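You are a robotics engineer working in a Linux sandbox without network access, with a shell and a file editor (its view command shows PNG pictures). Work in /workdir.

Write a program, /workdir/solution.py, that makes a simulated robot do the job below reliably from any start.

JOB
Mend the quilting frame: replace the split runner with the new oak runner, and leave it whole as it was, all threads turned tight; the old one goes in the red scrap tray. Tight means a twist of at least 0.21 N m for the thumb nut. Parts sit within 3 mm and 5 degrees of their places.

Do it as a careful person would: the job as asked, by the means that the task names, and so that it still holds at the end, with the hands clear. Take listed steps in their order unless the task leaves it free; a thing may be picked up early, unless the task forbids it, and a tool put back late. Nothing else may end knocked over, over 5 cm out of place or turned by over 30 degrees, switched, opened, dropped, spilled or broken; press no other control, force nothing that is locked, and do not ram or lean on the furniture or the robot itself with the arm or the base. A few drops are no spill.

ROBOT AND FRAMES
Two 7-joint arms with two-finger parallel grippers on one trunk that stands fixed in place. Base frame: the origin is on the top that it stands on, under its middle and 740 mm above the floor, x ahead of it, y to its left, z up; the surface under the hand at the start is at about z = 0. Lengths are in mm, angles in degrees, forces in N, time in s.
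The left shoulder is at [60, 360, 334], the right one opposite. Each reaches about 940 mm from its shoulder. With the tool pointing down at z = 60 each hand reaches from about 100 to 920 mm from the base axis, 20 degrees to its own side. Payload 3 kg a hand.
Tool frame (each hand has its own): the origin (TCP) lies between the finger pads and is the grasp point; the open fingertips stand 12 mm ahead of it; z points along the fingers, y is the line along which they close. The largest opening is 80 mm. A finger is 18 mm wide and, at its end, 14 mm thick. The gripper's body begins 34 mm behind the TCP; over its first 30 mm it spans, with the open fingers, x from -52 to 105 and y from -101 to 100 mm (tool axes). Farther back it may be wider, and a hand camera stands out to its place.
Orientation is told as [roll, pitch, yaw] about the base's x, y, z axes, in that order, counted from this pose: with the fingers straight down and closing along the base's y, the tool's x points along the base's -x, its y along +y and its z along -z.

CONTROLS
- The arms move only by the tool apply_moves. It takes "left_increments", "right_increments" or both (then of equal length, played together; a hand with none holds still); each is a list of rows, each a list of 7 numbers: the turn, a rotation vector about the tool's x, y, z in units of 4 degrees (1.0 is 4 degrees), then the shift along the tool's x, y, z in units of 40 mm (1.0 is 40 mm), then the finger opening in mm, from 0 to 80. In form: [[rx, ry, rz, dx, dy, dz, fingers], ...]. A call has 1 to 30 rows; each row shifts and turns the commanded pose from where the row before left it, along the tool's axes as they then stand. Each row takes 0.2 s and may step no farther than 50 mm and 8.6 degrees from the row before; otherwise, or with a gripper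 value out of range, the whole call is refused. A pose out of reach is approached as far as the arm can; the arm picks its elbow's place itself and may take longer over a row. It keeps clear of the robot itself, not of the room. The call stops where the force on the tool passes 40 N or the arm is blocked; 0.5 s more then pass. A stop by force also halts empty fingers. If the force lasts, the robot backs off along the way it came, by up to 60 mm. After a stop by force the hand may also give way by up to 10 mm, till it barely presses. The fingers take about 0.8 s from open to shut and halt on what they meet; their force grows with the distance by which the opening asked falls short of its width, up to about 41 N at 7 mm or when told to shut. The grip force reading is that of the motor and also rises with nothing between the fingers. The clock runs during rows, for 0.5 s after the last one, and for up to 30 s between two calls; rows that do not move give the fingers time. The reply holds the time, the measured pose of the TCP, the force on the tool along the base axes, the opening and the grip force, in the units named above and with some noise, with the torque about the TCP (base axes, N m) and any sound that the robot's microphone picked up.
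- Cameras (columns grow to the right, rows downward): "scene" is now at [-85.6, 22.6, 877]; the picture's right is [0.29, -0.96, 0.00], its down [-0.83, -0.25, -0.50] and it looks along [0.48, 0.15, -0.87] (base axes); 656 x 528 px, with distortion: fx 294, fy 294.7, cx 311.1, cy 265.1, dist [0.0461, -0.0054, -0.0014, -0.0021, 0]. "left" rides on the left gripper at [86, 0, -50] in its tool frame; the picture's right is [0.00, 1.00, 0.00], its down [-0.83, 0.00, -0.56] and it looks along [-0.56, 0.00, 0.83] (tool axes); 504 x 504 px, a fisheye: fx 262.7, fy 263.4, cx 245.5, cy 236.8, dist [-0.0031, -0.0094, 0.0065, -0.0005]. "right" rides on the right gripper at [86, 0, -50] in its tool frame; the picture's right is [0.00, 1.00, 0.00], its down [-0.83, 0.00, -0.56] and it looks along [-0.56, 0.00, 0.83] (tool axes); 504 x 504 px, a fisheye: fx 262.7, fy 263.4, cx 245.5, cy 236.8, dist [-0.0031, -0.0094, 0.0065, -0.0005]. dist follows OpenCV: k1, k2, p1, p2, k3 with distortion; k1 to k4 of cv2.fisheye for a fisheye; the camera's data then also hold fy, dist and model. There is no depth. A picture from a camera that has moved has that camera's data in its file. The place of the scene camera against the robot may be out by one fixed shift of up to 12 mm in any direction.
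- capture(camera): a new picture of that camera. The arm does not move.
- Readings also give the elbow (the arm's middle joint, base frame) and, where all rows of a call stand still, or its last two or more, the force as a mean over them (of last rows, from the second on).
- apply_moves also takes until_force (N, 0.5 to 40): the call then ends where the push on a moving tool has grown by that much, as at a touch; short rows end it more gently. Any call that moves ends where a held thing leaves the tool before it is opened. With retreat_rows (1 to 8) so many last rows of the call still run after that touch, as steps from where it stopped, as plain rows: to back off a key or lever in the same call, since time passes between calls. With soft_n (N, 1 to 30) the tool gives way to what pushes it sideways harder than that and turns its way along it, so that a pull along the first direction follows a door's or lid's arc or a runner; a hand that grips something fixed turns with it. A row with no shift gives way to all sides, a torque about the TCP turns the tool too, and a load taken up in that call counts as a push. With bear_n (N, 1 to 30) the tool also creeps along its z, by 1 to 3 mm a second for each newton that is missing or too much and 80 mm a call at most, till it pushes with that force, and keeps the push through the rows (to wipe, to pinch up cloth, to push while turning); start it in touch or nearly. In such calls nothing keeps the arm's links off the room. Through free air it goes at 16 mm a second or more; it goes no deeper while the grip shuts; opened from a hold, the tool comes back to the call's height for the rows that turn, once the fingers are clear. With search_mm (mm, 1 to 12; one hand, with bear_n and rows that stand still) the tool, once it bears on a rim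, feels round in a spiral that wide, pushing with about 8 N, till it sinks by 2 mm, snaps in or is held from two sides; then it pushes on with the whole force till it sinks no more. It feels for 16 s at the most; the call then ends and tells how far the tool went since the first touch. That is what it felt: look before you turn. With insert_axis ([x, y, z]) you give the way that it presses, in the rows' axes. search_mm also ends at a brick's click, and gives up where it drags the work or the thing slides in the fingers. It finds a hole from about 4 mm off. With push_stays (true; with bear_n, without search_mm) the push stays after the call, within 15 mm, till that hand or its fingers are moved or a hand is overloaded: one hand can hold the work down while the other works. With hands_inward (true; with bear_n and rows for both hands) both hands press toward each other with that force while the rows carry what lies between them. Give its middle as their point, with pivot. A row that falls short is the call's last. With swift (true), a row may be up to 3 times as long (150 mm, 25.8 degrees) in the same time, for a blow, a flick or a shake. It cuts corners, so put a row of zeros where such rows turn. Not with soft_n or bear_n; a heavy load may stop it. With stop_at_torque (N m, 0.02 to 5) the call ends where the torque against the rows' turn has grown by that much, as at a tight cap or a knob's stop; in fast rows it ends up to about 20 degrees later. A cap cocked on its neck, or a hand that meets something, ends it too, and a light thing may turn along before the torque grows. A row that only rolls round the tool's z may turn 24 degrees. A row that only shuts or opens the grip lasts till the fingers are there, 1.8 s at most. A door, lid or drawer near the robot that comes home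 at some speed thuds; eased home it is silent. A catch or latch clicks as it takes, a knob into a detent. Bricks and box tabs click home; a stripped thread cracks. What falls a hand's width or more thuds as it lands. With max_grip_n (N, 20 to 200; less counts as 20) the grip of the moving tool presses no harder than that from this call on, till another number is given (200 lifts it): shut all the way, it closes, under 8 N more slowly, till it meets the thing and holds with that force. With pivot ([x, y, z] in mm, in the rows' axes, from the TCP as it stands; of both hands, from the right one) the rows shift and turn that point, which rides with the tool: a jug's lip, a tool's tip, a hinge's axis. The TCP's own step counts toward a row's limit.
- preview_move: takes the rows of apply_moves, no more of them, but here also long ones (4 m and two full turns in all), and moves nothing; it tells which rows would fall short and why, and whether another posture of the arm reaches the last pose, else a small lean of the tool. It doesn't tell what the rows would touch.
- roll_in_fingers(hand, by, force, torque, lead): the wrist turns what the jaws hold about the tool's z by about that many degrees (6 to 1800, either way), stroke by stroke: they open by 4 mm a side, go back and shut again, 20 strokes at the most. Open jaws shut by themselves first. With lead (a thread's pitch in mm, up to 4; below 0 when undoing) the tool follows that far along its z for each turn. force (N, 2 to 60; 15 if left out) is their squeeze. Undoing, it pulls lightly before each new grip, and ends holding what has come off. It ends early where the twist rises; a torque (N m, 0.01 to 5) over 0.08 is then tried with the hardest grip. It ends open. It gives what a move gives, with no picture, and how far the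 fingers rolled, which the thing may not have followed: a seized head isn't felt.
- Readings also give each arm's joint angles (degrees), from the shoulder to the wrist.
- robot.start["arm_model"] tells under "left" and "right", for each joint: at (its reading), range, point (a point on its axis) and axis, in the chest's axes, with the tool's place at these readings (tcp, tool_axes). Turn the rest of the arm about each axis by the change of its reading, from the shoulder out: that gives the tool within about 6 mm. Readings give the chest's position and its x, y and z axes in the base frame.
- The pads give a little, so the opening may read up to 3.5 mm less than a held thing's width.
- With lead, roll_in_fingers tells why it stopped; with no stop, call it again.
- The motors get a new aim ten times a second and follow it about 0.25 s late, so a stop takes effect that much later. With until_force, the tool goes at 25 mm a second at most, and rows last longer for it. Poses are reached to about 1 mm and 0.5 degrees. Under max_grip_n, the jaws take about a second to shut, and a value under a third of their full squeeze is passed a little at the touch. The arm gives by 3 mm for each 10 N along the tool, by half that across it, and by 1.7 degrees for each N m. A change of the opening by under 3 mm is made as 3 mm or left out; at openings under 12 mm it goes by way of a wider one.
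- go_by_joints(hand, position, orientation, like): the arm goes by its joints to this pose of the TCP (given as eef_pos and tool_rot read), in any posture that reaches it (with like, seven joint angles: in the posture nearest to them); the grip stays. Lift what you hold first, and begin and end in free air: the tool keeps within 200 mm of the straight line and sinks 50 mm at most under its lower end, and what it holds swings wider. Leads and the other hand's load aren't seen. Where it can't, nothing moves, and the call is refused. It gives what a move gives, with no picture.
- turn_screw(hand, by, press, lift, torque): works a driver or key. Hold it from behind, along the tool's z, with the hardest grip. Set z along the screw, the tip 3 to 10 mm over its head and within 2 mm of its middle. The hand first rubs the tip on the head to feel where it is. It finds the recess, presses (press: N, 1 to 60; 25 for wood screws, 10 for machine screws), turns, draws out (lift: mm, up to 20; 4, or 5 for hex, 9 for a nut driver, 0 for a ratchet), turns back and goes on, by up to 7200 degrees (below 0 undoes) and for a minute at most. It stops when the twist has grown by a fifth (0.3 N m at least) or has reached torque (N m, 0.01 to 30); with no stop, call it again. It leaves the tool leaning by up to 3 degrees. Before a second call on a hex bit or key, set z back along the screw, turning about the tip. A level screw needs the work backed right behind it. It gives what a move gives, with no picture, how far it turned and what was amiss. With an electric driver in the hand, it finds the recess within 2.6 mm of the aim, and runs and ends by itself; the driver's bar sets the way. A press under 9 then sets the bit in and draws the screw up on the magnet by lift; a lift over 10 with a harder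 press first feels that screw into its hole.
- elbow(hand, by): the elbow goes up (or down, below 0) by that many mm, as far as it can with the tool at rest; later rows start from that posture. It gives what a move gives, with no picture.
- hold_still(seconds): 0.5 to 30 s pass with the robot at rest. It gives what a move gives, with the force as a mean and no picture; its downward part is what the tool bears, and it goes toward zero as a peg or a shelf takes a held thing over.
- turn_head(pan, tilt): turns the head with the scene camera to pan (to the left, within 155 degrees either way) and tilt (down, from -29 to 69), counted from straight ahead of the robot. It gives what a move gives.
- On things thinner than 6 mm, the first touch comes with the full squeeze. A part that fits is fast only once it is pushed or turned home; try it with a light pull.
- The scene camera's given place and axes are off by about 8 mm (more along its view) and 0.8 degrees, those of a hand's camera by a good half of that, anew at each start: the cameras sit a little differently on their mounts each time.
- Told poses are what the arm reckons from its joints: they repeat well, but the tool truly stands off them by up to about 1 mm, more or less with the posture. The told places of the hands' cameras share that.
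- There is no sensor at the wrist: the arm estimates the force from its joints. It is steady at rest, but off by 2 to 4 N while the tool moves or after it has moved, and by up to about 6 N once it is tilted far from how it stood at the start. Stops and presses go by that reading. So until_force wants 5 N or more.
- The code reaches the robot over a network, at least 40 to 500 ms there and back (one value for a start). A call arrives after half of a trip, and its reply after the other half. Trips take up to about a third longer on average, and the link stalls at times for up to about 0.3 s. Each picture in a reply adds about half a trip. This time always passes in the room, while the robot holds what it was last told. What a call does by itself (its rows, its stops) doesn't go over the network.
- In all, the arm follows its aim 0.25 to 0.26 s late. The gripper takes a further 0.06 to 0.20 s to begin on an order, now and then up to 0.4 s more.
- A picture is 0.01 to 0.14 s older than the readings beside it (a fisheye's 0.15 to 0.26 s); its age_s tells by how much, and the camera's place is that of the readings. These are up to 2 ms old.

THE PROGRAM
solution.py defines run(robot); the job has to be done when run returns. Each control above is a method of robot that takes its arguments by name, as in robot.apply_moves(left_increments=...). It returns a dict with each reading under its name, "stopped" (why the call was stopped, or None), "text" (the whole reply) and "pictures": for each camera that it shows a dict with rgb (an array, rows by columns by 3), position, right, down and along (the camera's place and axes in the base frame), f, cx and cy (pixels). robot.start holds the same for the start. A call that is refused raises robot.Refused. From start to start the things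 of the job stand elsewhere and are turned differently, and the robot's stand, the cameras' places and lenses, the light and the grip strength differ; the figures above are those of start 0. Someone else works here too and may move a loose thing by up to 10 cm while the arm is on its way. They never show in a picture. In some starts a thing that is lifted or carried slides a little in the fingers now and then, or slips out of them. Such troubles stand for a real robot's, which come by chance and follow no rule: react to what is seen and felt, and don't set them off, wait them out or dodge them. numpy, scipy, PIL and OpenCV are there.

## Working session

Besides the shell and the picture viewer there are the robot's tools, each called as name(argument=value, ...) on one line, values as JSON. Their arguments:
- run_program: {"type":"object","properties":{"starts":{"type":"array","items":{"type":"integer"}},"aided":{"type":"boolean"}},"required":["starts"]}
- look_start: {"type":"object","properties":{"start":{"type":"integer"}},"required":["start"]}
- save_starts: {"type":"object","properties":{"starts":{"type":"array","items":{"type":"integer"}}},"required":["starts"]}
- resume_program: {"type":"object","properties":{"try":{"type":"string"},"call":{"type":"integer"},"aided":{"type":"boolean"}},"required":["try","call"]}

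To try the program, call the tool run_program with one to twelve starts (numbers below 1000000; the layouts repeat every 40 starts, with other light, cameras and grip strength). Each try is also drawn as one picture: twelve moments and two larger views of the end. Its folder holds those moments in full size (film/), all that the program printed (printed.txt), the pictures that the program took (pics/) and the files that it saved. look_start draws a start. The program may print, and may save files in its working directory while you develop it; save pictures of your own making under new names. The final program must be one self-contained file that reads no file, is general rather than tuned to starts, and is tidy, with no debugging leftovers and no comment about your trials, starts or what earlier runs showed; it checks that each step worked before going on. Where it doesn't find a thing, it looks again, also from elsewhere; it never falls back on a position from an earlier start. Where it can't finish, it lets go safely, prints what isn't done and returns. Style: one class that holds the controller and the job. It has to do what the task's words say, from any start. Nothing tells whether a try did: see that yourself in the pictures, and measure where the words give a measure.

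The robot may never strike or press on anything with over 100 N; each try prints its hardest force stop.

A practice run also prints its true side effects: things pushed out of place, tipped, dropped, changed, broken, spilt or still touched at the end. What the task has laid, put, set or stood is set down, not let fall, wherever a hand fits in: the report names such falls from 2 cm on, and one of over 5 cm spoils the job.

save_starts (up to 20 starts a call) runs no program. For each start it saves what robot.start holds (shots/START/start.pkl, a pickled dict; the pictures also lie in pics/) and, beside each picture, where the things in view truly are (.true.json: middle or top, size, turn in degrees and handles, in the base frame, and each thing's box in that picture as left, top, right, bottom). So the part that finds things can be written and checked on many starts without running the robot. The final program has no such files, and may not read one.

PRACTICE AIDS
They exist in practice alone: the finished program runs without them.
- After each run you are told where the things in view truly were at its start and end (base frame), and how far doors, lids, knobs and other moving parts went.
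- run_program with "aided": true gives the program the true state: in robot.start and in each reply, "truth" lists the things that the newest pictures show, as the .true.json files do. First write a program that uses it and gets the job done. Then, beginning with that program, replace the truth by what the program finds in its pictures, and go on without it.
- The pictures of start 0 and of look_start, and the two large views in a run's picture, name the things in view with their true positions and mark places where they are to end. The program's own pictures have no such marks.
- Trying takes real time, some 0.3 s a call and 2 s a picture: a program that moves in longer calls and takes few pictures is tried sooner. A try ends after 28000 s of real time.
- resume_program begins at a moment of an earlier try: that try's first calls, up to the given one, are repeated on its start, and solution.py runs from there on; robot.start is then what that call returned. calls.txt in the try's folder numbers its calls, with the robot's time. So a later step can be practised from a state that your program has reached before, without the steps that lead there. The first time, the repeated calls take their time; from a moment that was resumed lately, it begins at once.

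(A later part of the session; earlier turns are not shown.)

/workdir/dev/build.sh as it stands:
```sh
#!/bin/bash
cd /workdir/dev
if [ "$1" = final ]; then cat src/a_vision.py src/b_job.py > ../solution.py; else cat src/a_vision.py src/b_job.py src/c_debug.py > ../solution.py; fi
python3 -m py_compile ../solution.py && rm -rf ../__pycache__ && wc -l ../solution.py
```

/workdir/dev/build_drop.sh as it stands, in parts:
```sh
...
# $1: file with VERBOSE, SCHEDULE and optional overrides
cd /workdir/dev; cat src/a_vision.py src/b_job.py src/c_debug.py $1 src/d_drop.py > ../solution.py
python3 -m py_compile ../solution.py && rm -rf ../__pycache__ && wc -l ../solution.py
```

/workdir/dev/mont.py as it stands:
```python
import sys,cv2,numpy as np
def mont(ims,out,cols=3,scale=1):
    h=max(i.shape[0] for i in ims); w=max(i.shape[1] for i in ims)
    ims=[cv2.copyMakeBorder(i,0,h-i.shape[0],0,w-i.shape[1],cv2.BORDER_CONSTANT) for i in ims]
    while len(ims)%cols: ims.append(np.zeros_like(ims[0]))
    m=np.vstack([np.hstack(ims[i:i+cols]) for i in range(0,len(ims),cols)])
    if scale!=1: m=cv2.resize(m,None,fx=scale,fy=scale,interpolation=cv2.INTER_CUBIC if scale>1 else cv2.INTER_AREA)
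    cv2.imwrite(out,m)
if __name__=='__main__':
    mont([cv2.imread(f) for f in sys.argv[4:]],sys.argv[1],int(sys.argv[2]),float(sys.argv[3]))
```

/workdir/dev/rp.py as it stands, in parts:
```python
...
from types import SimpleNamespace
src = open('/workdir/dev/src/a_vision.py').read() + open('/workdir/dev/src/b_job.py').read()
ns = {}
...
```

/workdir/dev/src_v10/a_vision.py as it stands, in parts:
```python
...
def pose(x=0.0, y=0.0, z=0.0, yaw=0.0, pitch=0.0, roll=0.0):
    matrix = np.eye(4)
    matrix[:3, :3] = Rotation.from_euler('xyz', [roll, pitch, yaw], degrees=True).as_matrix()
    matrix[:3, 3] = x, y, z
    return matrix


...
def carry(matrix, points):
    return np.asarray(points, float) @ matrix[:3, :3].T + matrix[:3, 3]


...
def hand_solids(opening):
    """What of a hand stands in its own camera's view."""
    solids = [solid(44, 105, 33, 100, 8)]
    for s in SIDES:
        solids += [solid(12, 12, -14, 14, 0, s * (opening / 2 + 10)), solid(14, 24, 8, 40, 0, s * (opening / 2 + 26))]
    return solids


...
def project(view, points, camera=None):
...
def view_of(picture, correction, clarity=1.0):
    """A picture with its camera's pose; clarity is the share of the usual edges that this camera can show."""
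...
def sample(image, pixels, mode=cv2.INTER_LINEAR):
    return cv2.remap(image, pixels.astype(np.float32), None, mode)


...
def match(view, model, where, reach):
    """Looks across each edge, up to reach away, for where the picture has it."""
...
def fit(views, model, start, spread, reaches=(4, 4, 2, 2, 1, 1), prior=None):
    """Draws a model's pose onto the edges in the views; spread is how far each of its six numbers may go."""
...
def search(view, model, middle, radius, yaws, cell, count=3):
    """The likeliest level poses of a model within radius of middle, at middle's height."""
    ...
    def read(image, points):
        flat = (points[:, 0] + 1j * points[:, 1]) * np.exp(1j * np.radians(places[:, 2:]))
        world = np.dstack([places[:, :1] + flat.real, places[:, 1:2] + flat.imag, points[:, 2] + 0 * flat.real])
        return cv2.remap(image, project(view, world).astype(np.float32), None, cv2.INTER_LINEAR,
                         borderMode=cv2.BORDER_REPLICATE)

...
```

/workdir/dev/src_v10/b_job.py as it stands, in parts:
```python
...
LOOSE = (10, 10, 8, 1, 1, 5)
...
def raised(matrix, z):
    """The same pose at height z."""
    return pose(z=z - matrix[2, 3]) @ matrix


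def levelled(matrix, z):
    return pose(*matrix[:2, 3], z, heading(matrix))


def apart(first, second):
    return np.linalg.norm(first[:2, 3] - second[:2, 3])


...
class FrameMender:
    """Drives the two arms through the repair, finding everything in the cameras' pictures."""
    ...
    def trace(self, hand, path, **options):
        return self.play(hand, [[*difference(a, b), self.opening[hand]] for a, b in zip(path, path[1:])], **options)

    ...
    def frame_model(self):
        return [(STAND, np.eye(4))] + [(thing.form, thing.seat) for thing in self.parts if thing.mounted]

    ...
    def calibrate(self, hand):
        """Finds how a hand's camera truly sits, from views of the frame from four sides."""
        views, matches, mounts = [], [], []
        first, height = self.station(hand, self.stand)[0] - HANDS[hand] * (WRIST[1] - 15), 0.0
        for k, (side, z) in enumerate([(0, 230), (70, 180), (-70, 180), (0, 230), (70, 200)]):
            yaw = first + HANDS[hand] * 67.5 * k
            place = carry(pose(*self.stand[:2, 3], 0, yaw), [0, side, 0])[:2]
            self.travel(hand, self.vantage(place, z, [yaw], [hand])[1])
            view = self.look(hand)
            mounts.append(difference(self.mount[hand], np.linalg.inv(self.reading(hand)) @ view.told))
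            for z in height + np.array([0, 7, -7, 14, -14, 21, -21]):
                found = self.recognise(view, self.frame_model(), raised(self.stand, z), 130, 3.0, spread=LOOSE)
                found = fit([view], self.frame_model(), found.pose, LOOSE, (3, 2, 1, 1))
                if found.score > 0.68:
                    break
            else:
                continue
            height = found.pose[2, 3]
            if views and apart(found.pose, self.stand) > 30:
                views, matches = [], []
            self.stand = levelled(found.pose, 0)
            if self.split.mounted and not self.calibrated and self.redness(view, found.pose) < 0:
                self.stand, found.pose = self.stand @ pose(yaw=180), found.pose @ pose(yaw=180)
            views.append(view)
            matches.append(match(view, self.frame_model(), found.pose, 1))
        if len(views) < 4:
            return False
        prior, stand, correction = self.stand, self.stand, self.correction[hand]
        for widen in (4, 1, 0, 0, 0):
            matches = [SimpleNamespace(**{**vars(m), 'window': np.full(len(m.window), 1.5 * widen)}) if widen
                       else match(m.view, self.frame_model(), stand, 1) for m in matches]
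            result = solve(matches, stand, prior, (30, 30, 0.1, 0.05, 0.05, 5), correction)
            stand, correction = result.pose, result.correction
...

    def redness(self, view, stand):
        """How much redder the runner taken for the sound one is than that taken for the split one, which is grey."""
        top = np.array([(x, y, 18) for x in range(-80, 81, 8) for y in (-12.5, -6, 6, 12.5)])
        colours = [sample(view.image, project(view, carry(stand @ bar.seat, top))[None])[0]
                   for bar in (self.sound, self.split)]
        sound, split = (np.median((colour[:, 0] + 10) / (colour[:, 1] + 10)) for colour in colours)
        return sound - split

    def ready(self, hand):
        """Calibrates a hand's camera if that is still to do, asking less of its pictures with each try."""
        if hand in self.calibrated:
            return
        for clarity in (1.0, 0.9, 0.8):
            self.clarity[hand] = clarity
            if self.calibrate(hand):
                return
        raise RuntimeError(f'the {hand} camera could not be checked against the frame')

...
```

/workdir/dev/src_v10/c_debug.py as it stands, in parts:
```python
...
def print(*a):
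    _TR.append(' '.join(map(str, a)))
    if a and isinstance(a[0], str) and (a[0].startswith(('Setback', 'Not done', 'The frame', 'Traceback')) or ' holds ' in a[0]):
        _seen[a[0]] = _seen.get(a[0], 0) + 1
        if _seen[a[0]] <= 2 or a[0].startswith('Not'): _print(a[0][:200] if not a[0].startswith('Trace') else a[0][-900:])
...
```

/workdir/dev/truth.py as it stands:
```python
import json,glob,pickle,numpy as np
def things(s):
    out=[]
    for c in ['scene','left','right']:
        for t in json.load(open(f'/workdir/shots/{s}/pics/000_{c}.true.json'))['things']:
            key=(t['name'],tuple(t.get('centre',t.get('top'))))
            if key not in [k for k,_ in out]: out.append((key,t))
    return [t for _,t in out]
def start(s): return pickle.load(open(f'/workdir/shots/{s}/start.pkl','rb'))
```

```bash
cd /workdir/dev; cat > t_which.py <<'EOF'
from rp import *
import truth, json, os, re
from multiprocessing import Pool
cv2.setNumThreads(1)
def load(f):
    p=json.load(open(f[:-4]+'.json')); p['rgb']=cv2.imread(f)[...,::-1].copy(); return p
def one(d):
    s=int(d.split('start')[1]); L=s%40
    T=truth.things(L); st=[t for t in T if t['name']=='frame stand'][0]; sp=[t for t in T if t['name']=='split runner'][0]
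    stand=pose(*st['centre'][:2],0,st['yaw'])
    if np.linalg.norm(carry(stand,[0,-78,59])-sp['centre'])>20: stand=stand@pose(yaw=180)
    m=FrameMender(SimpleNamespace(start=truth.start(L)))
    files=sorted(glob.glob(d+'/pics/*.png'),key=lambda f:int(os.path.basename(f).split('_')[0]))
    files=[f for f in files if not os.path.basename(f).startswith('000') and 'scene' not in f][:5]
    out=[]
    for f in files:
        v=view_of(load(f),np.zeros(6)); v.blocks=[]
        best=max((fit([v],m.frame_model(),raised(stand,z),LOOSE,(8,6,4,3,2,1,1)) for z in (0,8,-8)),key=lambda r:r.score)
        if best.score<0.5: continue
        xs,ys=np.arange(-90,91,4),np.arange(-13,13.1,1)
        top=np.array([(x,y,18) for x in xs for y in ys])
        pats=[]
        for bar in (m.sound,m.split):
            px=project(v,carry(best.pose@bar.seat,top))[None]
            c=sample(v.image,px)[0].reshape(len(xs),len(ys),3); ok=sample(v.usable,px,cv2.INTER_NEAREST)[0].reshape(len(xs),len(ys))>0
            pats.append((c,ok))
        out.append(dict(run=os.path.basename(d),f=os.path.basename(f),score=best.score,red=m.redness(v,best.pose),pats=pats))
    return out
if __name__=='__main__':
    ds=[d for d in sorted(glob.glob('/workdir/runs/0*')) if int(os.path.basename(d)[:3]) in (10,12,13,19,20,21,22,23,25,26,29,31)]
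    with Pool(2) as p: R=sum(p.map(one,ds),[])
    pickle.dump(R,open('which.pkl','wb')); print(len(ds),len(R))
EOF
time python t_which.py
cat > t_which2.py <<'EOF'
import pickle,numpy as np
R=pickle.load(open('which.pkl','rb'))
def feats(c,ok):
    g=np.log(c.mean(2)+10); rows=ok.all(1)
    if rows.sum()<8: return None
    g=g[rows]
    return np.array([np.median(g), np.median(g[:,7:20].min(1)), np.median(g[:,5:22].mean(1)), np.median(g[:,7:20].min(1)-g[:,5:22].max(1))])
rows=[]
for r in R:
    a,b=(feats(*p) for p in r['pats'])
    if a is None or b is None: print('hidden',r['run'],r['f']); continue
    rows.append((r['run'],r['f'],r['red'],*(a-b),*a,*b))
X=np.array([r[2:] for r in rows])
np.set_printoptions(precision=2,suppress=True,linewidth=200)
for k,n in enumerate('red dmedian dmin dmean dcrack s_med s_min s_mean s_crack b_med b_min b_mean b_crack'.split()): print(n,np.percentile(X[:,k],[0,1,5,50,95,99,100]))
for r in sorted(rows,key=lambda r:r[2])[:12]: print(r[0],r[1],np.array(r[2:]))
EOF
python t_which2.py
```

```text
144 684
hidden 013_start85 011_left.png
hidden 019_start125 011_left.png
hidden 023_start165 011_left.png
hidden 029_start205 011_left.png
red [-0.08  0.03  0.1   0.19  0.36  0.44  0.57]
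dmedian [-0.1  -0.03  0.08  0.33  0.52  0.59  0.66]
dmin [0.18 0.37 0.51 0.86 1.21 1.31 1.4 ]
dmean [0.05 0.18 0.27 0.53 0.75 0.84 0.91]
dcrack [0.32 0.36 0.42 0.6  0.82 0.87 0.91]
s_med [4.94 5.06 5.14 5.34 5.46 5.49 5.54]
s_min [4.41 4.55 4.72 5.08 5.29 5.35 5.43]
s_mean [4.95 5.06 5.17 5.37 5.48 5.5  5.54]
s_crack [-0.77 -0.73 -0.64 -0.4  -0.26 -0.22 -0.15]
b_med [4.61 4.7  4.79 5.   5.21 5.27 5.34]
b_min [3.58 3.8  3.92 4.2  4.48 4.59 4.68]
b_mean [4.37 4.5  4.62 4.83 5.05 5.11 5.21]
b_crack [-1.32 -1.22 -1.17 -1.02 -0.86 -0.81 -0.74]
031_start218 015_left.png [-0.08  0.25  0.98  0.46  0.87  5.54  5.43  5.54 -0.15  5.29  4.45  5.07 -1.02]
021_start149 007_right.png [-0.04  0.36  0.98  0.6   0.66  5.3   5.04  5.37 -0.48  4.94  4.06  4.77 -1.14]
010_start60 015_left.png [-0.04  0.47  1.19  0.73  0.81  5.38  5.23  5.43 -0.32  4.9   4.04  4.7  -1.12]
031_start218 023_left.png [-0.02  0.36  1.    0.5   0.78  5.53  5.37  5.53 -0.21  5.17  4.37  5.03 -0.99]
010_start60 019_left.png [ 0.    0.46  1.23  0.67  0.85  5.38  5.17  5.44 -0.38  4.91  3.93  4.76 -1.23]
023_start170 015_left.png [ 0.02  0.39  1.02  0.63  0.68  5.41  5.31  5.46 -0.25  5.02  4.29  4.83 -0.93]
031_start218 007_left.png [ 0.02  0.32  0.95  0.49  0.73  5.49  5.35  5.5  -0.21  5.17  4.41  5.01 -0.94]
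019_start124 007_right.png [ 0.03  0.33  0.85  0.51  0.61  5.31  5.13  5.37 -0.38  4.97  4.28  4.87 -0.99]
021_start150 015_right.png [ 0.04  0.34  1.04  0.55  0.88  5.43  5.31  5.45 -0.22  5.09  4.27  4.9  -1.1 ]
020_start143 011_left.png [ 0.04  0.17  0.7   0.37  0.58  5.26  4.87  5.32 -0.61  5.09  4.17  4.95 -1.19]
010_start65 015_right.png [ 0.04  0.37  0.82  0.55  0.63  5.48  5.34  5.5  -0.23  5.11  4.52  4.96 -0.86]
023_start170 023_left.png [ 0.04  0.36  0.8   0.52  0.59  5.41  5.22  5.47 -0.35  5.05  4.42  4.94 -0.94]
real	4m13.414s
user	8m13.653s
sys	0m4.811s
```

```bash
cd /workdir/runs/031_start215; ls pics | grep png | sort -n | head -48 | tr '\n' ' '; echo; sed -n 95,215p calls.txt | awk '{printf "%s %s %s | ", $1, $2, substr($4,1,2)} END {print ""}'; python - <<'EOF'
import glob,json,os
fs=sorted(glob.glob('pics/*.json'),key=lambda f:int(os.path.basename(f).split('_')[0]))
for f in fs[10:42]:
    p=json.load(open(f)); print(os.path.basename(f)[:-5],[round(v) for v in p['position']],end=' | ')
EOF
```

```text
000_left.png 000_right.png 000_scene.png 003_scene.png 007_right.png 011_right.png 015_right.png 019_right.png 023_right.png 026_scene.png 031_right.png 036_right.png 047_right.png 052_right.png 066_right.png 069_scene.png 074_right.png 107_right.png 109_right.png 117_right.png 120_right.png 124_right.png 128_right.png 132_right.png 142_right.png 148_right.png 156_right.png 161_right.png 177_right.png 179_right.png 187_right.png 190_right.png 194_right.png 198_right.png 201_right.png 204_right.png 208_right.png 211_right.png 214_right.png 218_right.png 221_right.png 224_right.png 229_left.png 232_left.png 235_left.png 238_left.png 241_left.png 245_left.png 
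95 209.3 ca | 96 213.7 go | 97 214.7 ap | 98 215.0 ca | 99 232.7 ap | 100 233.7 ap | 101 234.0 ca | 102 235.7 ap | 103 236.7 ap | 104 237.7 ap | 105 238.0 ca | 106 241.3 ap | 107 242.3 ap | 108 243.3 ap | 109 244.3 ap | 110 245.3 ap | 111 248.3 ap | 112 249.7 ap | 113 250.8 ap | 114 251.1 ca | 115 252.7 ap | 116 253.9 ap | 117 257.1 go | 118 258.8 ap | 119 259.1 ca | 120 260.3 ap | 121 266.1 ap | 122 269.0 ap | 123 270.8 ap | 124 272.2 ap | 125 273.2 ap | 126 273.5 ca | 127 275.8 ap | 128 278.3 go | 129 280.3 ap | 130 281.3 ap | 131 281.7 ca | 132 283.4 ap | 133 286.2 ap | 134 292.6 ap | 135 299.4 ap | 136 306.0 ap | 137 312.6 ap | 138 319.6 ap | 139 326.3 ap | 140 332.9 ap | 141 339.5 ap | 142 346.5 ap | 143 347.6 ap | 144 347.9 ca | 145 349.1 ap | 146 349.4 ca | 147 350.9 ap | 148 352.2 ap | 149 354.2 go | 150 355.6 ap | 151 361.7 go | 152 362.8 ap | 153 363.1 ca | 154 367.6 go | 155 368.6 ap | 156 368.9 ca | 157 375.6 go | 158 376.6 ap | 159 376.9 ca | 160 405.4 go | 161 406.4 ap | 162 406.7 ca | 163 411.5 go | 164 412.6 ap | 165 412.9 ca | 166 420.6 go | 167 421.6 ap | 168 422.0 ca | 169 452.5 go | 170 453.6 ap | 171 453.9 ca | 172 461.5 go | 173 462.5 ap | 174 462.8 ca | 175 467.6 go | 176 468.6 ap | 177 468.9 ca | 178 501.2 go | 179 502.2 ap | 180 502.6 ca | 181 509.9 go | 182 510.9 ap | 183 511.2 ca | 184 515.7 go | 185 516.7 ap | 186 517.0 ca | 187 545.0 go | 188 548.1 go | 189 549.1 ap | 190 549.4 ca | 191 553.9 go | 192 554.9 ap | 193 555.2 ca | 194 559.1 go | 195 560.2 ap | 196 560.5 ca | 197 564.9 go | 198 565.9 ap | 199 566.2 ca | 200 570.4 go | 201 571.4 ap | 202 571.7 ca | 203 577.3 go | 204 578.3 ap | 205 578.6 ca | 206 583.6 go | 207 584.7 ap | 208 585.0 ca | 209 592.3 go | 210 593.3 ap | 211 593.6 ca | 212 624.0 go | 213 627.2 go | 214 629.0 ap | 215 629.3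 ca | 
031_right [212, -66, 200] | 036_right [212, -66, 179] | 047_right [209, -56, 290] | 052_right [437, -58, 200] | 066_right [234, -46, 290] | 069_scene [-83, -7, 877] | 074_right [358, 31, 200] | 107_right [395, 192, 156] | 109_right [395, 192, 156] | 117_right [316, 107, 271] | 120_right [444, 32, 270] | 124_right [444, 181, 270] | 128_right [445, 181, 270] | 132_right [444, 181, 206] | 142_right [444, 182, 154] | 148_right [761, -211, 200] | 156_right [760, -212, 124] | 161_right [534, 5, 200] | 177_right [503, 35, 156] | 179_right [503, 35, 156] | 187_right [528, -254, 270] | 190_right [658, -328, 270] | 194_right [615, -167, 270] | 198_right [506, -440, 230] | 201_right [831, -254, 230] | 204_right [506, -66, 230] | 208_right [544, -375, 270] | 211_right [501, -214, 270] | 214_right [415, -300, 270] | 218_right [587, 0, 270] | 221_right [458, 74, 270] | 224_right [458, -75, 270] | 
```

```bash
cd /workdir/runs/031_start215; python /workdir/dev/mont.py /workdir/dev/m.png 3 0.8 pics/069_scene.png pics/{109,117,179,187,190}_right.png
```

```text
(no output)
```

View /workdir/dev/m.png

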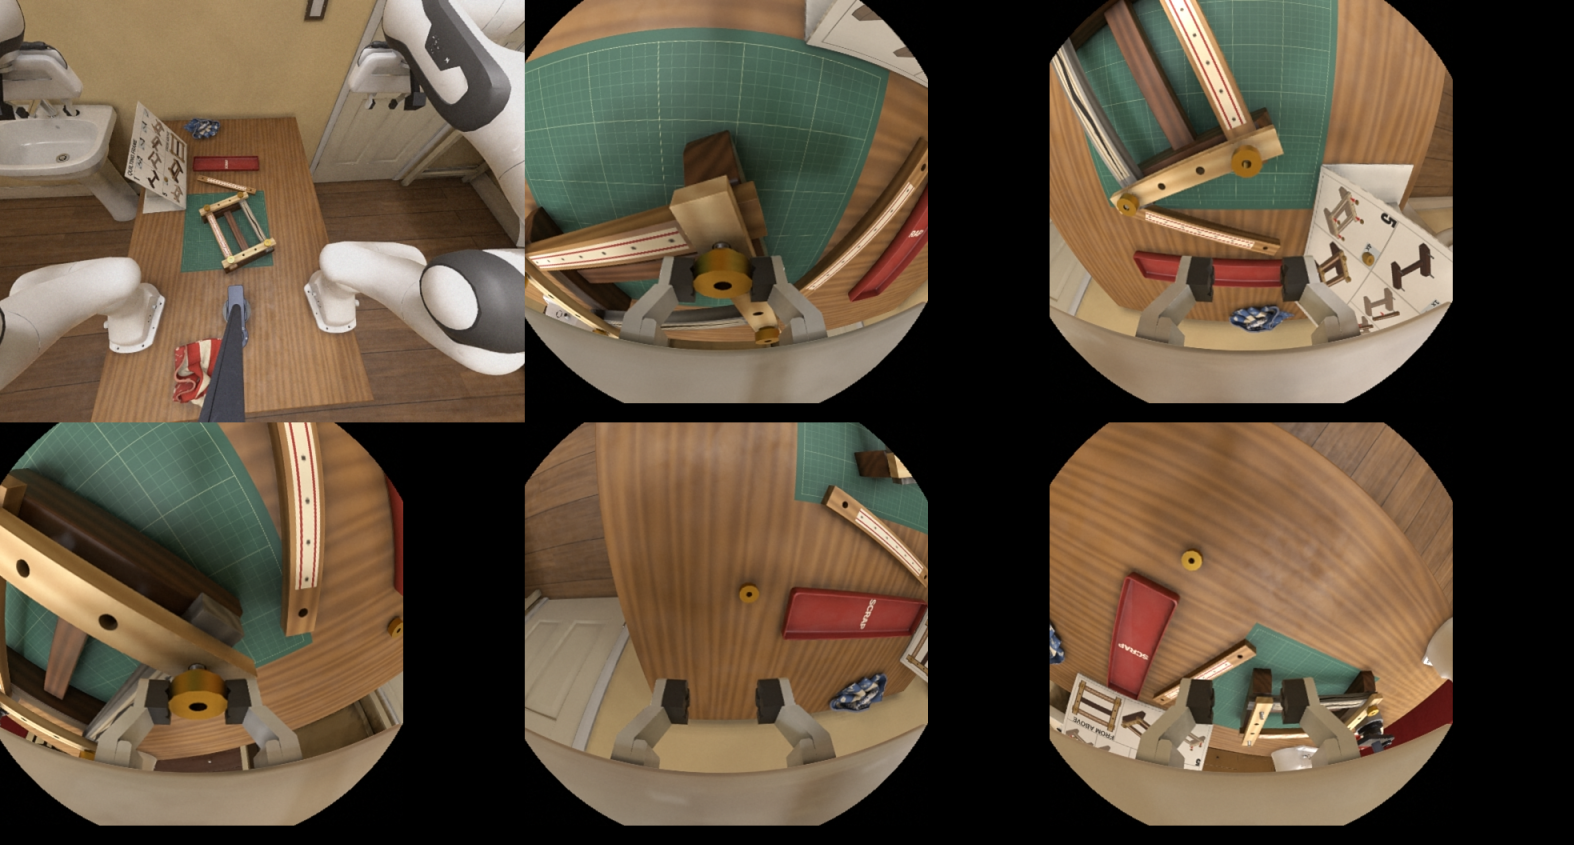

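```bash
cd /workdir/dev; cat > t_slips.py <<'EOF'
import glob,pickle,re,os,numpy as np
np.set_printoptions(precision=0,suppress=True,linewidth=220)
for d in sorted(glob.glob('/workdir/runs/0*')):
    n=int(os.path.basename(d)[:3])
    if n not in (10,12,13,19,20,21,22,25,26) or not os.path.exists(d+'/trace.txt'): continue
    tr=open(d+'/trace.txt',errors='ignore').read().split('\n')
    idx=[i for i,l in enumerate(tr) if 'thumb nut' in l and 'slipped' in l]
    if not idx: continue
    L=pickle.load(open(d+'/log.pkl','rb')); C=L['calls']
    for i in idx:
        lg=[l for l in tr[max(0,i-6):i] if 'let_go' in l]
        if not lg: continue
        k=int(re.search(r'#(\d+)',lg[-1]).group(1)); hand='left' if 'left' in lg[-1] else 'right'
        c=C[k-2]; b=C[k-3]
        p0=np.array(b[2][hand+'_eef_pos']); p1=np.array(c[2][hand+'_eef_pos']); dt=c[2]['time_s']-b[2]['time_s']
        lost=[l for l in tr[i:] if 'LOST' in l and 'thumb' in l][:1]
        m=re.search(r'LOST r(\d+) \(([-\d.]+) ([-\d.]+) ([-\d.]+)',lost[0]) if lost else None
        if m:
            q=np.array([float(m.group(j)) for j in (2,3,4)]); a=p1[:2]-p0[:2]; t=np.clip((q[:2]-p0[:2])@a/(a@a+1e-6),0,1)
            res='r%s z%.0f off %.0f along %.0f of %.0f'%(m.group(1),q[2],np.linalg.norm(p0[:2]+t*a-q[:2]),(q[:2]-p0[:2])@a/(np.linalg.norm(a)+1e-6),np.linalg.norm(a))
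        else: res='not found'
        print(os.path.basename(d),c[0][:2],p0,p1,'%.1fs'%dt,res)
EOF
python t_slips.py
```

```text
010_start54 ap [ 299. -186.  117.] [ 298. -187.  150.] 1.1s not found
010_start58 ap [512.  73. 150.] [512.  72.  77.] 3.4s not found
012_start66 ap [355. 263.  28.] [355. 263. 141.] 1.4s not found
012_start67 ap [498. 314. 150.] [499. 314.  84.] 3.2s not found
012_start67 ap [499. 315.  27.] [499. 314.  99.] 1.3s not foundTraceback (most recent call last):
  File "/workdir/dev/t_slips.py", line 15, in <module>
    p0=np.array(b[2][hand+'_eef_pos']); p1=np.array(c[2][hand+'_eef_pos']); dt=c[2]['time_s']-b[2]['time_s']
                ~~~~^^^^^^^^^^^^^^^^^
KeyError: 'left_eef_pos'
```

```bash
cd /workdir/dev; sed -i "s/c=C\[k-2\]; b=C\[k-3\]/c=C[k-2]; b=[x for x in C[:k-2] if hand+'_eef_pos' in x[2]][-1]/; s/n not in (10,12,13,19,20,21,22,25,26)/n not in (15,16,19,20,21,22,25,26)/" t_slips.py; python t_slips.py
```

```text
015_start0 ap [435.  43. 150.] [435.  44. 150.] 1.3s not found
015_start0 ap [652. 370. 150.] [652. 370. 150.] 1.3s not found
015_start1 ap [264.  76. 149.] [264.  76. 149.] 1.0s not found
015_start10 ap [582. 415. 150.] [582. 415. 151.] 1.3s not found
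015_start11 ap [ 296. -222.  119.] [ 296. -221.  150.] 1.2s not found
015_start11 ap [378. -26. 150.] [378. -26. 150.] 1.3s not found
015_start12 ap [390. 104. 150.] [390. 104. 150.] 1.4s not found
015_start4 ap [617. 114. 152.] [617. 114. 152.] 1.3s not found
015_start4 ap [534. 153. 150.] [535. 153. 150.] 1.4s not found
015_start5 ap [444. 136. 150.] [444. 136. 150.] 1.2s not found
015_start5 ap [503. 142. 150.] [503. 141. 150.] 1.3s not found
015_start6 ap [503.  21. 150.] [503.  22. 150.] 1.5s not found
015_start6 ap [214. 110. 151.] [214. 110. 151.] 1.4s not found
015_start7 ap [ 383. -164.  150.] [ 383. -164.  150.] 1.3s not found
015_start9 ap [528.  84. 151.] [528.  84. 151.] 1.2s not found
015_start9 ap [ 631. -113.  150.] [ 632. -113.  150.] 1.3s not found
016_start12 ap [462. -18. 129.] [461. -18. 129.] 1.5s not found
016_start12 ap [164. -30. 144.] [164. -30. 144.] 1.2s not found
016_start14 ap [ 452. -149.  135.] [ 452. -149.  135.] 1.5s not found
016_start22 ap [392. -48. 131.] [393. -48. 131.] 1.4s not found
016_start7 ap [495. -68. 125.] [496. -68. 126.] 1.1s not found
019_start122 ap [ 206. -126.  106.] [ 206. -126.  118.] 1.7s not found
019_start124 ap [615. 114.  15.] [615. 114.  15.] 0.8s not found
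019_start125 ap [143.  61.  15.] [143.  61.  15.] 1.1s not found
019_start129 go [280. 158. 150.] [280. 158. 150.] 0.9s not found
020_start136 go [116.  70. 150.] [301.  88. 165.] 3.3s not found
020_start137 ap [167. -34. 107.] [167. -34. 119.] 1.3s not found
020_start140 go [499. 496. 150.] [379.  64. 150.] 5.4s not found
020_start142 ap [ 373. -206.   26.] [ 373. -207.  150.] 1.8s not found
020_start142 ap [ 315. -204.   21.] [ 316. -204.   46.] 2.1s not found
022_start122 ap [542.  89.  16.] [542.  89.  16.] 0.8s not found
022_start148 ap [ 269. -170.  119.] [ 269. -171.  150.] 1.1s not found
022_start159 go [504. -19. 150.] [ 635. -181.  140.] 2.2s not found
022_start161 ap [209. 109. 150.] [209. 110.  83.] 3.3s not found
022_start164 ap [454. 233.  28.] [454. 234. 150.] 1.6s not found
026_start188 ap [225. 120. 117.] [225. 121. 151.] 1.3s not found
026_start188 go [368.  58. 150.] [276. 206. 150.] 2.7s not found
026_start190 ap [ 470. -250.   26.] [ 469. -250.  151.] 1.6s not found
026_start196 ap [426. 108.  15.] [426. 108.  15.] 0.8s not found
```

```bash
cd /workdir/dev; sed -i "s/ if 'LOST' in l and 'thumb' in l\]/ if 'LOST' in l]/; s/n not in (15,16,19/n not in (15,19/" t_slips.py; python t_slips.py
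```

```text
015_start0 ap [435.  43. 150.] [435.  44. 150.] 1.3s not found
015_start0 ap [652. 370. 150.] [652. 370. 150.] 1.3s not found
015_start1 ap [264.  76. 149.] [264.  76. 149.] 1.0s not found
015_start10 ap [582. 415. 150.] [582. 415. 151.] 1.3s not found
015_start11 ap [ 296. -222.  119.] [ 296. -221.  150.] 1.2s not found
015_start11 ap [378. -26. 150.] [378. -26. 150.] 1.3s not found
015_start12 ap [390. 104. 150.] [390. 104. 150.] 1.4s not found
015_start4 ap [617. 114. 152.] [617. 114. 152.] 1.3s not found
015_start4 ap [534. 153. 150.] [535. 153. 150.] 1.4s not found
015_start5 ap [444. 136. 150.] [444. 136. 150.] 1.2s not found
015_start5 ap [503. 142. 150.] [503. 141. 150.] 1.3s not found
015_start6 ap [503.  21. 150.] [503.  22. 150.] 1.5s not found
015_start6 ap [214. 110. 151.] [214. 110. 151.] 1.4s not found
015_start7 ap [ 383. -164.  150.] [ 383. -164.  150.] 1.3s not found
015_start9 ap [528.  84. 151.] [528.  84. 151.] 1.2s not found
015_start9 ap [ 631. -113.  150.] [ 632. -113.  150.] 1.3s not found
019_start122 ap [ 206. -126.  106.] [ 206. -126.  118.] 1.7s r0 z89 off 1 along 1 of 0
019_start124 ap [615. 114.  15.] [615. 114.  15.] 0.8s r0 z0 off 53 along 46 of 0
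019_start125 ap [143.  61.  15.] [143.  61.  15.] 1.1s r0 z-0 off 74 along -66 of 0
019_start129 go [280. 158. 150.] [280. 158. 150.] 0.9s r0 z89 off 1 along 1 of 0
020_start136 go [116.  70. 150.] [301.  88. 165.] 3.3s r0 z0 off 38 along 223 of 185
020_start137 ap [167. -34. 107.] [167. -34. 119.] 1.3s r0 z90 off 1 along 0 of 0
020_start140 go [499. 496. 150.] [379.  64. 150.] 5.4s r0 z0 off 3 along 443 of 448
020_start142 ap [ 373. -206.   26.] [ 373. -207.  150.] 1.8s r180 z8 off 61 along 35 of 1
020_start142 ap [ 315. -204.   21.] [ 316. -204.   46.] 2.1s not found
022_start122 ap [542.  89.  16.] [542.  89.  16.] 0.8s r0 z-0 off 75 along 0 of 0
022_start148 ap [ 269. -170.  119.] [ 269. -171.  150.] 1.1s r0 z90 off 1 along 1 of 1
022_start159 go [504. -19. 150.] [ 635. -181.  140.] 2.2s r180 z-1 off 40 along 144 of 208
022_start161 ap [209. 109. 150.] [209. 110.  83.] 3.3s r90 z-1 off 16 along 5 of 1
022_start164 ap [454. 233.  28.] [454. 234. 150.] 1.6s r0 z-0 off 1 along -0 of 1
026_start188 ap [225. 120. 117.] [225. 121. 151.] 1.3s r180 z-1 off 209 along 204 of 0
026_start188 go [368.  58. 150.] [276. 206. 150.] 2.7s r180 z0 off 130 along 250 of 174
026_start190 ap [ 470. -250.   26.] [ 469. -250.  151.] 1.6s r0 z-0 off 3 along -2 of 1
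026_start196 ap [426. 108.  15.] [426. 108.  15.] 0.8s r0 z0 off 93 along 0 of 0
```

```bash
cd /workdir/dev; python - <<'EOF'
p='src/b_job.py'; s=open(p).read()
old=s[s.index("            if views and apart(found.pose, self.stand) > 30:\n"):s.index("            views.append(view)\n            matches.append(match(view, self.frame_model(), found.pose, 1))")]
new='''            sound, split = (self.crack(view, found.pose @ bar.seat) for bar in (self.sound, self.split))
            if not self.calibrated and sound > split:
                found.pose, views, matches = found.pose @ pose(yaw=180), [], []
            if apart(found.pose, self.stand) > 30:
                views, matches = [], []
            self.stand = levelled(found.pose, 0)
'''
s=s.replace(old,new)
old=s[s.index("    def redness(self"):s.index("    def ready(self")]
new='''    def crack(self, view, place):
        """How much darker a runner is along its middle than beside it; not a number if little of it is in view."""
        top = np.array(list(product(range(-90, 91, 4), range(-8, 9), [18])))
        pixels = project(view, carry(place, top)).reshape(-1, 17, 2)
        shown = sample(view.usable, pixels, cv2.INTER_NEAREST).all(1)
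        light = np.log(sample(view.image, pixels)[shown].mean(2) + 10)
        return np.median(light.max(1) - light[:, 2:-2].min(1)) if shown.sum() >= 8 else np.nan

'''
s=s.replace(old,new)
s=s.replace('''        """Finds how a hand's camera truly sits, from views of the frame from four sides."""''',
'''        """Finds how a hand's camera truly sits, from views of the frame from four sides.

        The first hand's views also tell which of the runners is the split one, and have to agree on it.
        """''')
open(p,'w').write(s)
p='src/c_debug.py'; s=open(p).read(); open(p,'w').write(s.replace(' redness ',' crack '))
EOF
diff src_v10/b_job.py src/b_job.py
cat > t_cal218.py <<'EOF'
"""feeds a run's first pictures to calibrate, with the frame supposed either way round"""
from rp import *
import truth, json, os
def load(f):
    p=json.load(open(f[:-4]+'.json')); p['rgb']=cv2.imread(f)[...,::-1].copy(); return p
for d in sys.argv[1:]:
    L=int(d.split('start')[1])%40
    T=truth.things(L); st=[t for t in T if t['name']=='frame stand'][0]; sp=[t for t in T if t['name']=='split runner'][0]
    files=sorted(glob.glob('/workdir/runs/'+d+'/pics/*.png'),key=lambda f:int(os.path.basename(f).split('_')[0]))
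    files=[f for f in files if not os.path.basename(f).startswith('000') and 'scene' not in f][:5]
    hand=files[0].split('_')[-1][:-4]
    for turn in (0,180):
        m=FrameMender(SimpleNamespace(start=truth.start(L))); m.stand=pose(st['centre'][0]+8,st['centre'][1]-6,0,st['yaw']+turn+2)
        it=iter(files); m.travel=lambda *a:None; m.vantage=lambda *a:(None,None)
        def look(h):
            v=view_of(load(next(it)),m.correction[h],m.clarity[h]); v.hand=v.told@np.linalg.inv(m.mount[h]); v.blocks=[(hand_solids(80),v.hand)]; return v
        m.look=look; c=m.crack; log=[]
        m.crack=lambda v,p:(log.append(c(v,p)),log[-1])[1]
        ok=m.calibrate(hand)
        print(d,turn,ok,'split off by %.1f'%np.linalg.norm(carry(m.stand@m.split.seat,[0,0,9])-sp['centre']),'clarity %.2f'%m.clarity[hand],np.array(log))
EOF
time python t_cal218.py 031_start218 021_start149 010_start60 023_start170 029_start205 031_start215
```

```text
639c639,642
<         """Finds how a hand's camera truly sits, from views of the frame from four sides."""
---
>         """Finds how a hand's camera truly sits, from views of the frame from four sides.
> 
>         The first hand's views also tell which of the runners is the split one, and have to agree on it.
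>         """
656c659,662
<             if views and apart(found.pose, self.stand) > 30:
---
>             sound, split = (self.crack(view, found.pose @ bar.seat) for bar in (self.sound, self.split))
>             if not self.calibrated and sound > split:
>                 found.pose, views, matches = found.pose @ pose(yaw=180), [], []
>             if apart(found.pose, self.stand) > 30:
659,660d664
<             if self.split.mounted and not self.calibrated and self.redness(view, found.pose) < 0:
<                 self.stand, found.pose = self.stand @ pose(yaw=180), found.pose @ pose(yaw=180)
681,687c685,691
<     def redness(self, view, stand):
<         """How much redder the runner taken for the sound one is than that taken for the split one, which is grey."""
<         top = np.array([(x, y, 18) for x in range(-80, 81, 8) for y in (-12.5, -6, 6, 12.5)])
<         colours = [sample(view.image, project(view, carry(stand @ bar.seat, top))[None])[0]
<                    for bar in (self.sound, self.split)]
<         sound, split = (np.median((colour[:, 0] + 10) / (colour[:, 1] + 10)) for colour in colours)
<         return sound - split
---
>     def crack(self, view, place):
>         """How much darker a runner is along its middle than beside it; not a number if little of it is in view."""
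>         top = np.array(list(product(range(-90, 91, 4), range(-8, 9), [18])))
>         pixels = project(view, carry(place, top)).reshape(-1, 17, 2)
>         shown = sample(view.usable, pixels, cv2.INTER_NEAREST).all(1)
>         light = np.log(sample(view.image, pixels)[shown].mean(2) + 10)
>         return np.median(light.max(1) - light[:, 2:-2].min(1)) if shown.sum() >= 8 else np.nan
031_start218 0 True split off by 0.4 clarity 0.93 [0.21 0.94 0.22 1.07 0.16 1.02 0.31 1.13 0.21 0.99]
031_start218 180 True split off by 0.4 clarity 0.93 [0.94 0.21 0.22 1.07 0.16 1.02 0.31 1.13 0.21 0.99]
021_start149 0 True split off by 0.1 clarity 1.00 [0.51 1.14 0.49 1.14 0.36 0.91 0.4  0.95 0.42 1.  ]
021_start149 180 True split off by 0.1 clarity 1.00 [1.14 0.51 0.49 1.14 0.36 0.91 0.4  0.95 0.42 1.  ]
010_start60 0 True split off by 0.4 clarity 1.00 [0.3  0.99 0.3  1.07 0.35 1.12 0.4  1.22 0.3  1.04]
010_start60 180 True split off by 0.4 clarity 1.00 [0.99 0.3  0.3  1.07 0.35 1.12 0.4  1.22 0.3  1.04]
023_start170 0 True split off by 0.6 clarity 1.00 [0.37 0.98 0.22 1.1  0.28 0.94 0.46 1.06 0.37 0.94]
023_start170 180 True split off by 0.6 clarity 1.00 [0.98 0.37 0.22 1.1  0.28 0.94 0.46 1.06 0.37 0.94]
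029_start205 0 True split off by 0.9 clarity 0.96 [0.34 1.04 0.45  nan 0.33 0.93 0.4  0.86 0.31 0.83]
029_start205 180 True split off by 0.9 clarity 0.96 [1.04 0.34 0.45  nan 0.33 0.93 0.4  0.86 0.31 0.83]
031_start215 0 True split off by 0.8 clarity 1.00 [0.49 1.14 0.66 1.14 0.31 0.99 0.38 0.91 0.37 0.95]
031_start215 180 True split off by 0.8 clarity 1.00 [1.14 0.49 0.66 1.14 0.31 0.99 0.38 0.91 0.37 0.95]
real	1m48.813s
user	1m48.326s
sys	0m0.541s
```

```bash
cd /workdir/dev; cp -r src src_v11; python lint.py | tail -2; ./build.sh final; grep -c -i "debug\|pickle\|open(" ../solution.py
```

```text
unused local turns self
long []
1754 ../solution.py
0
```

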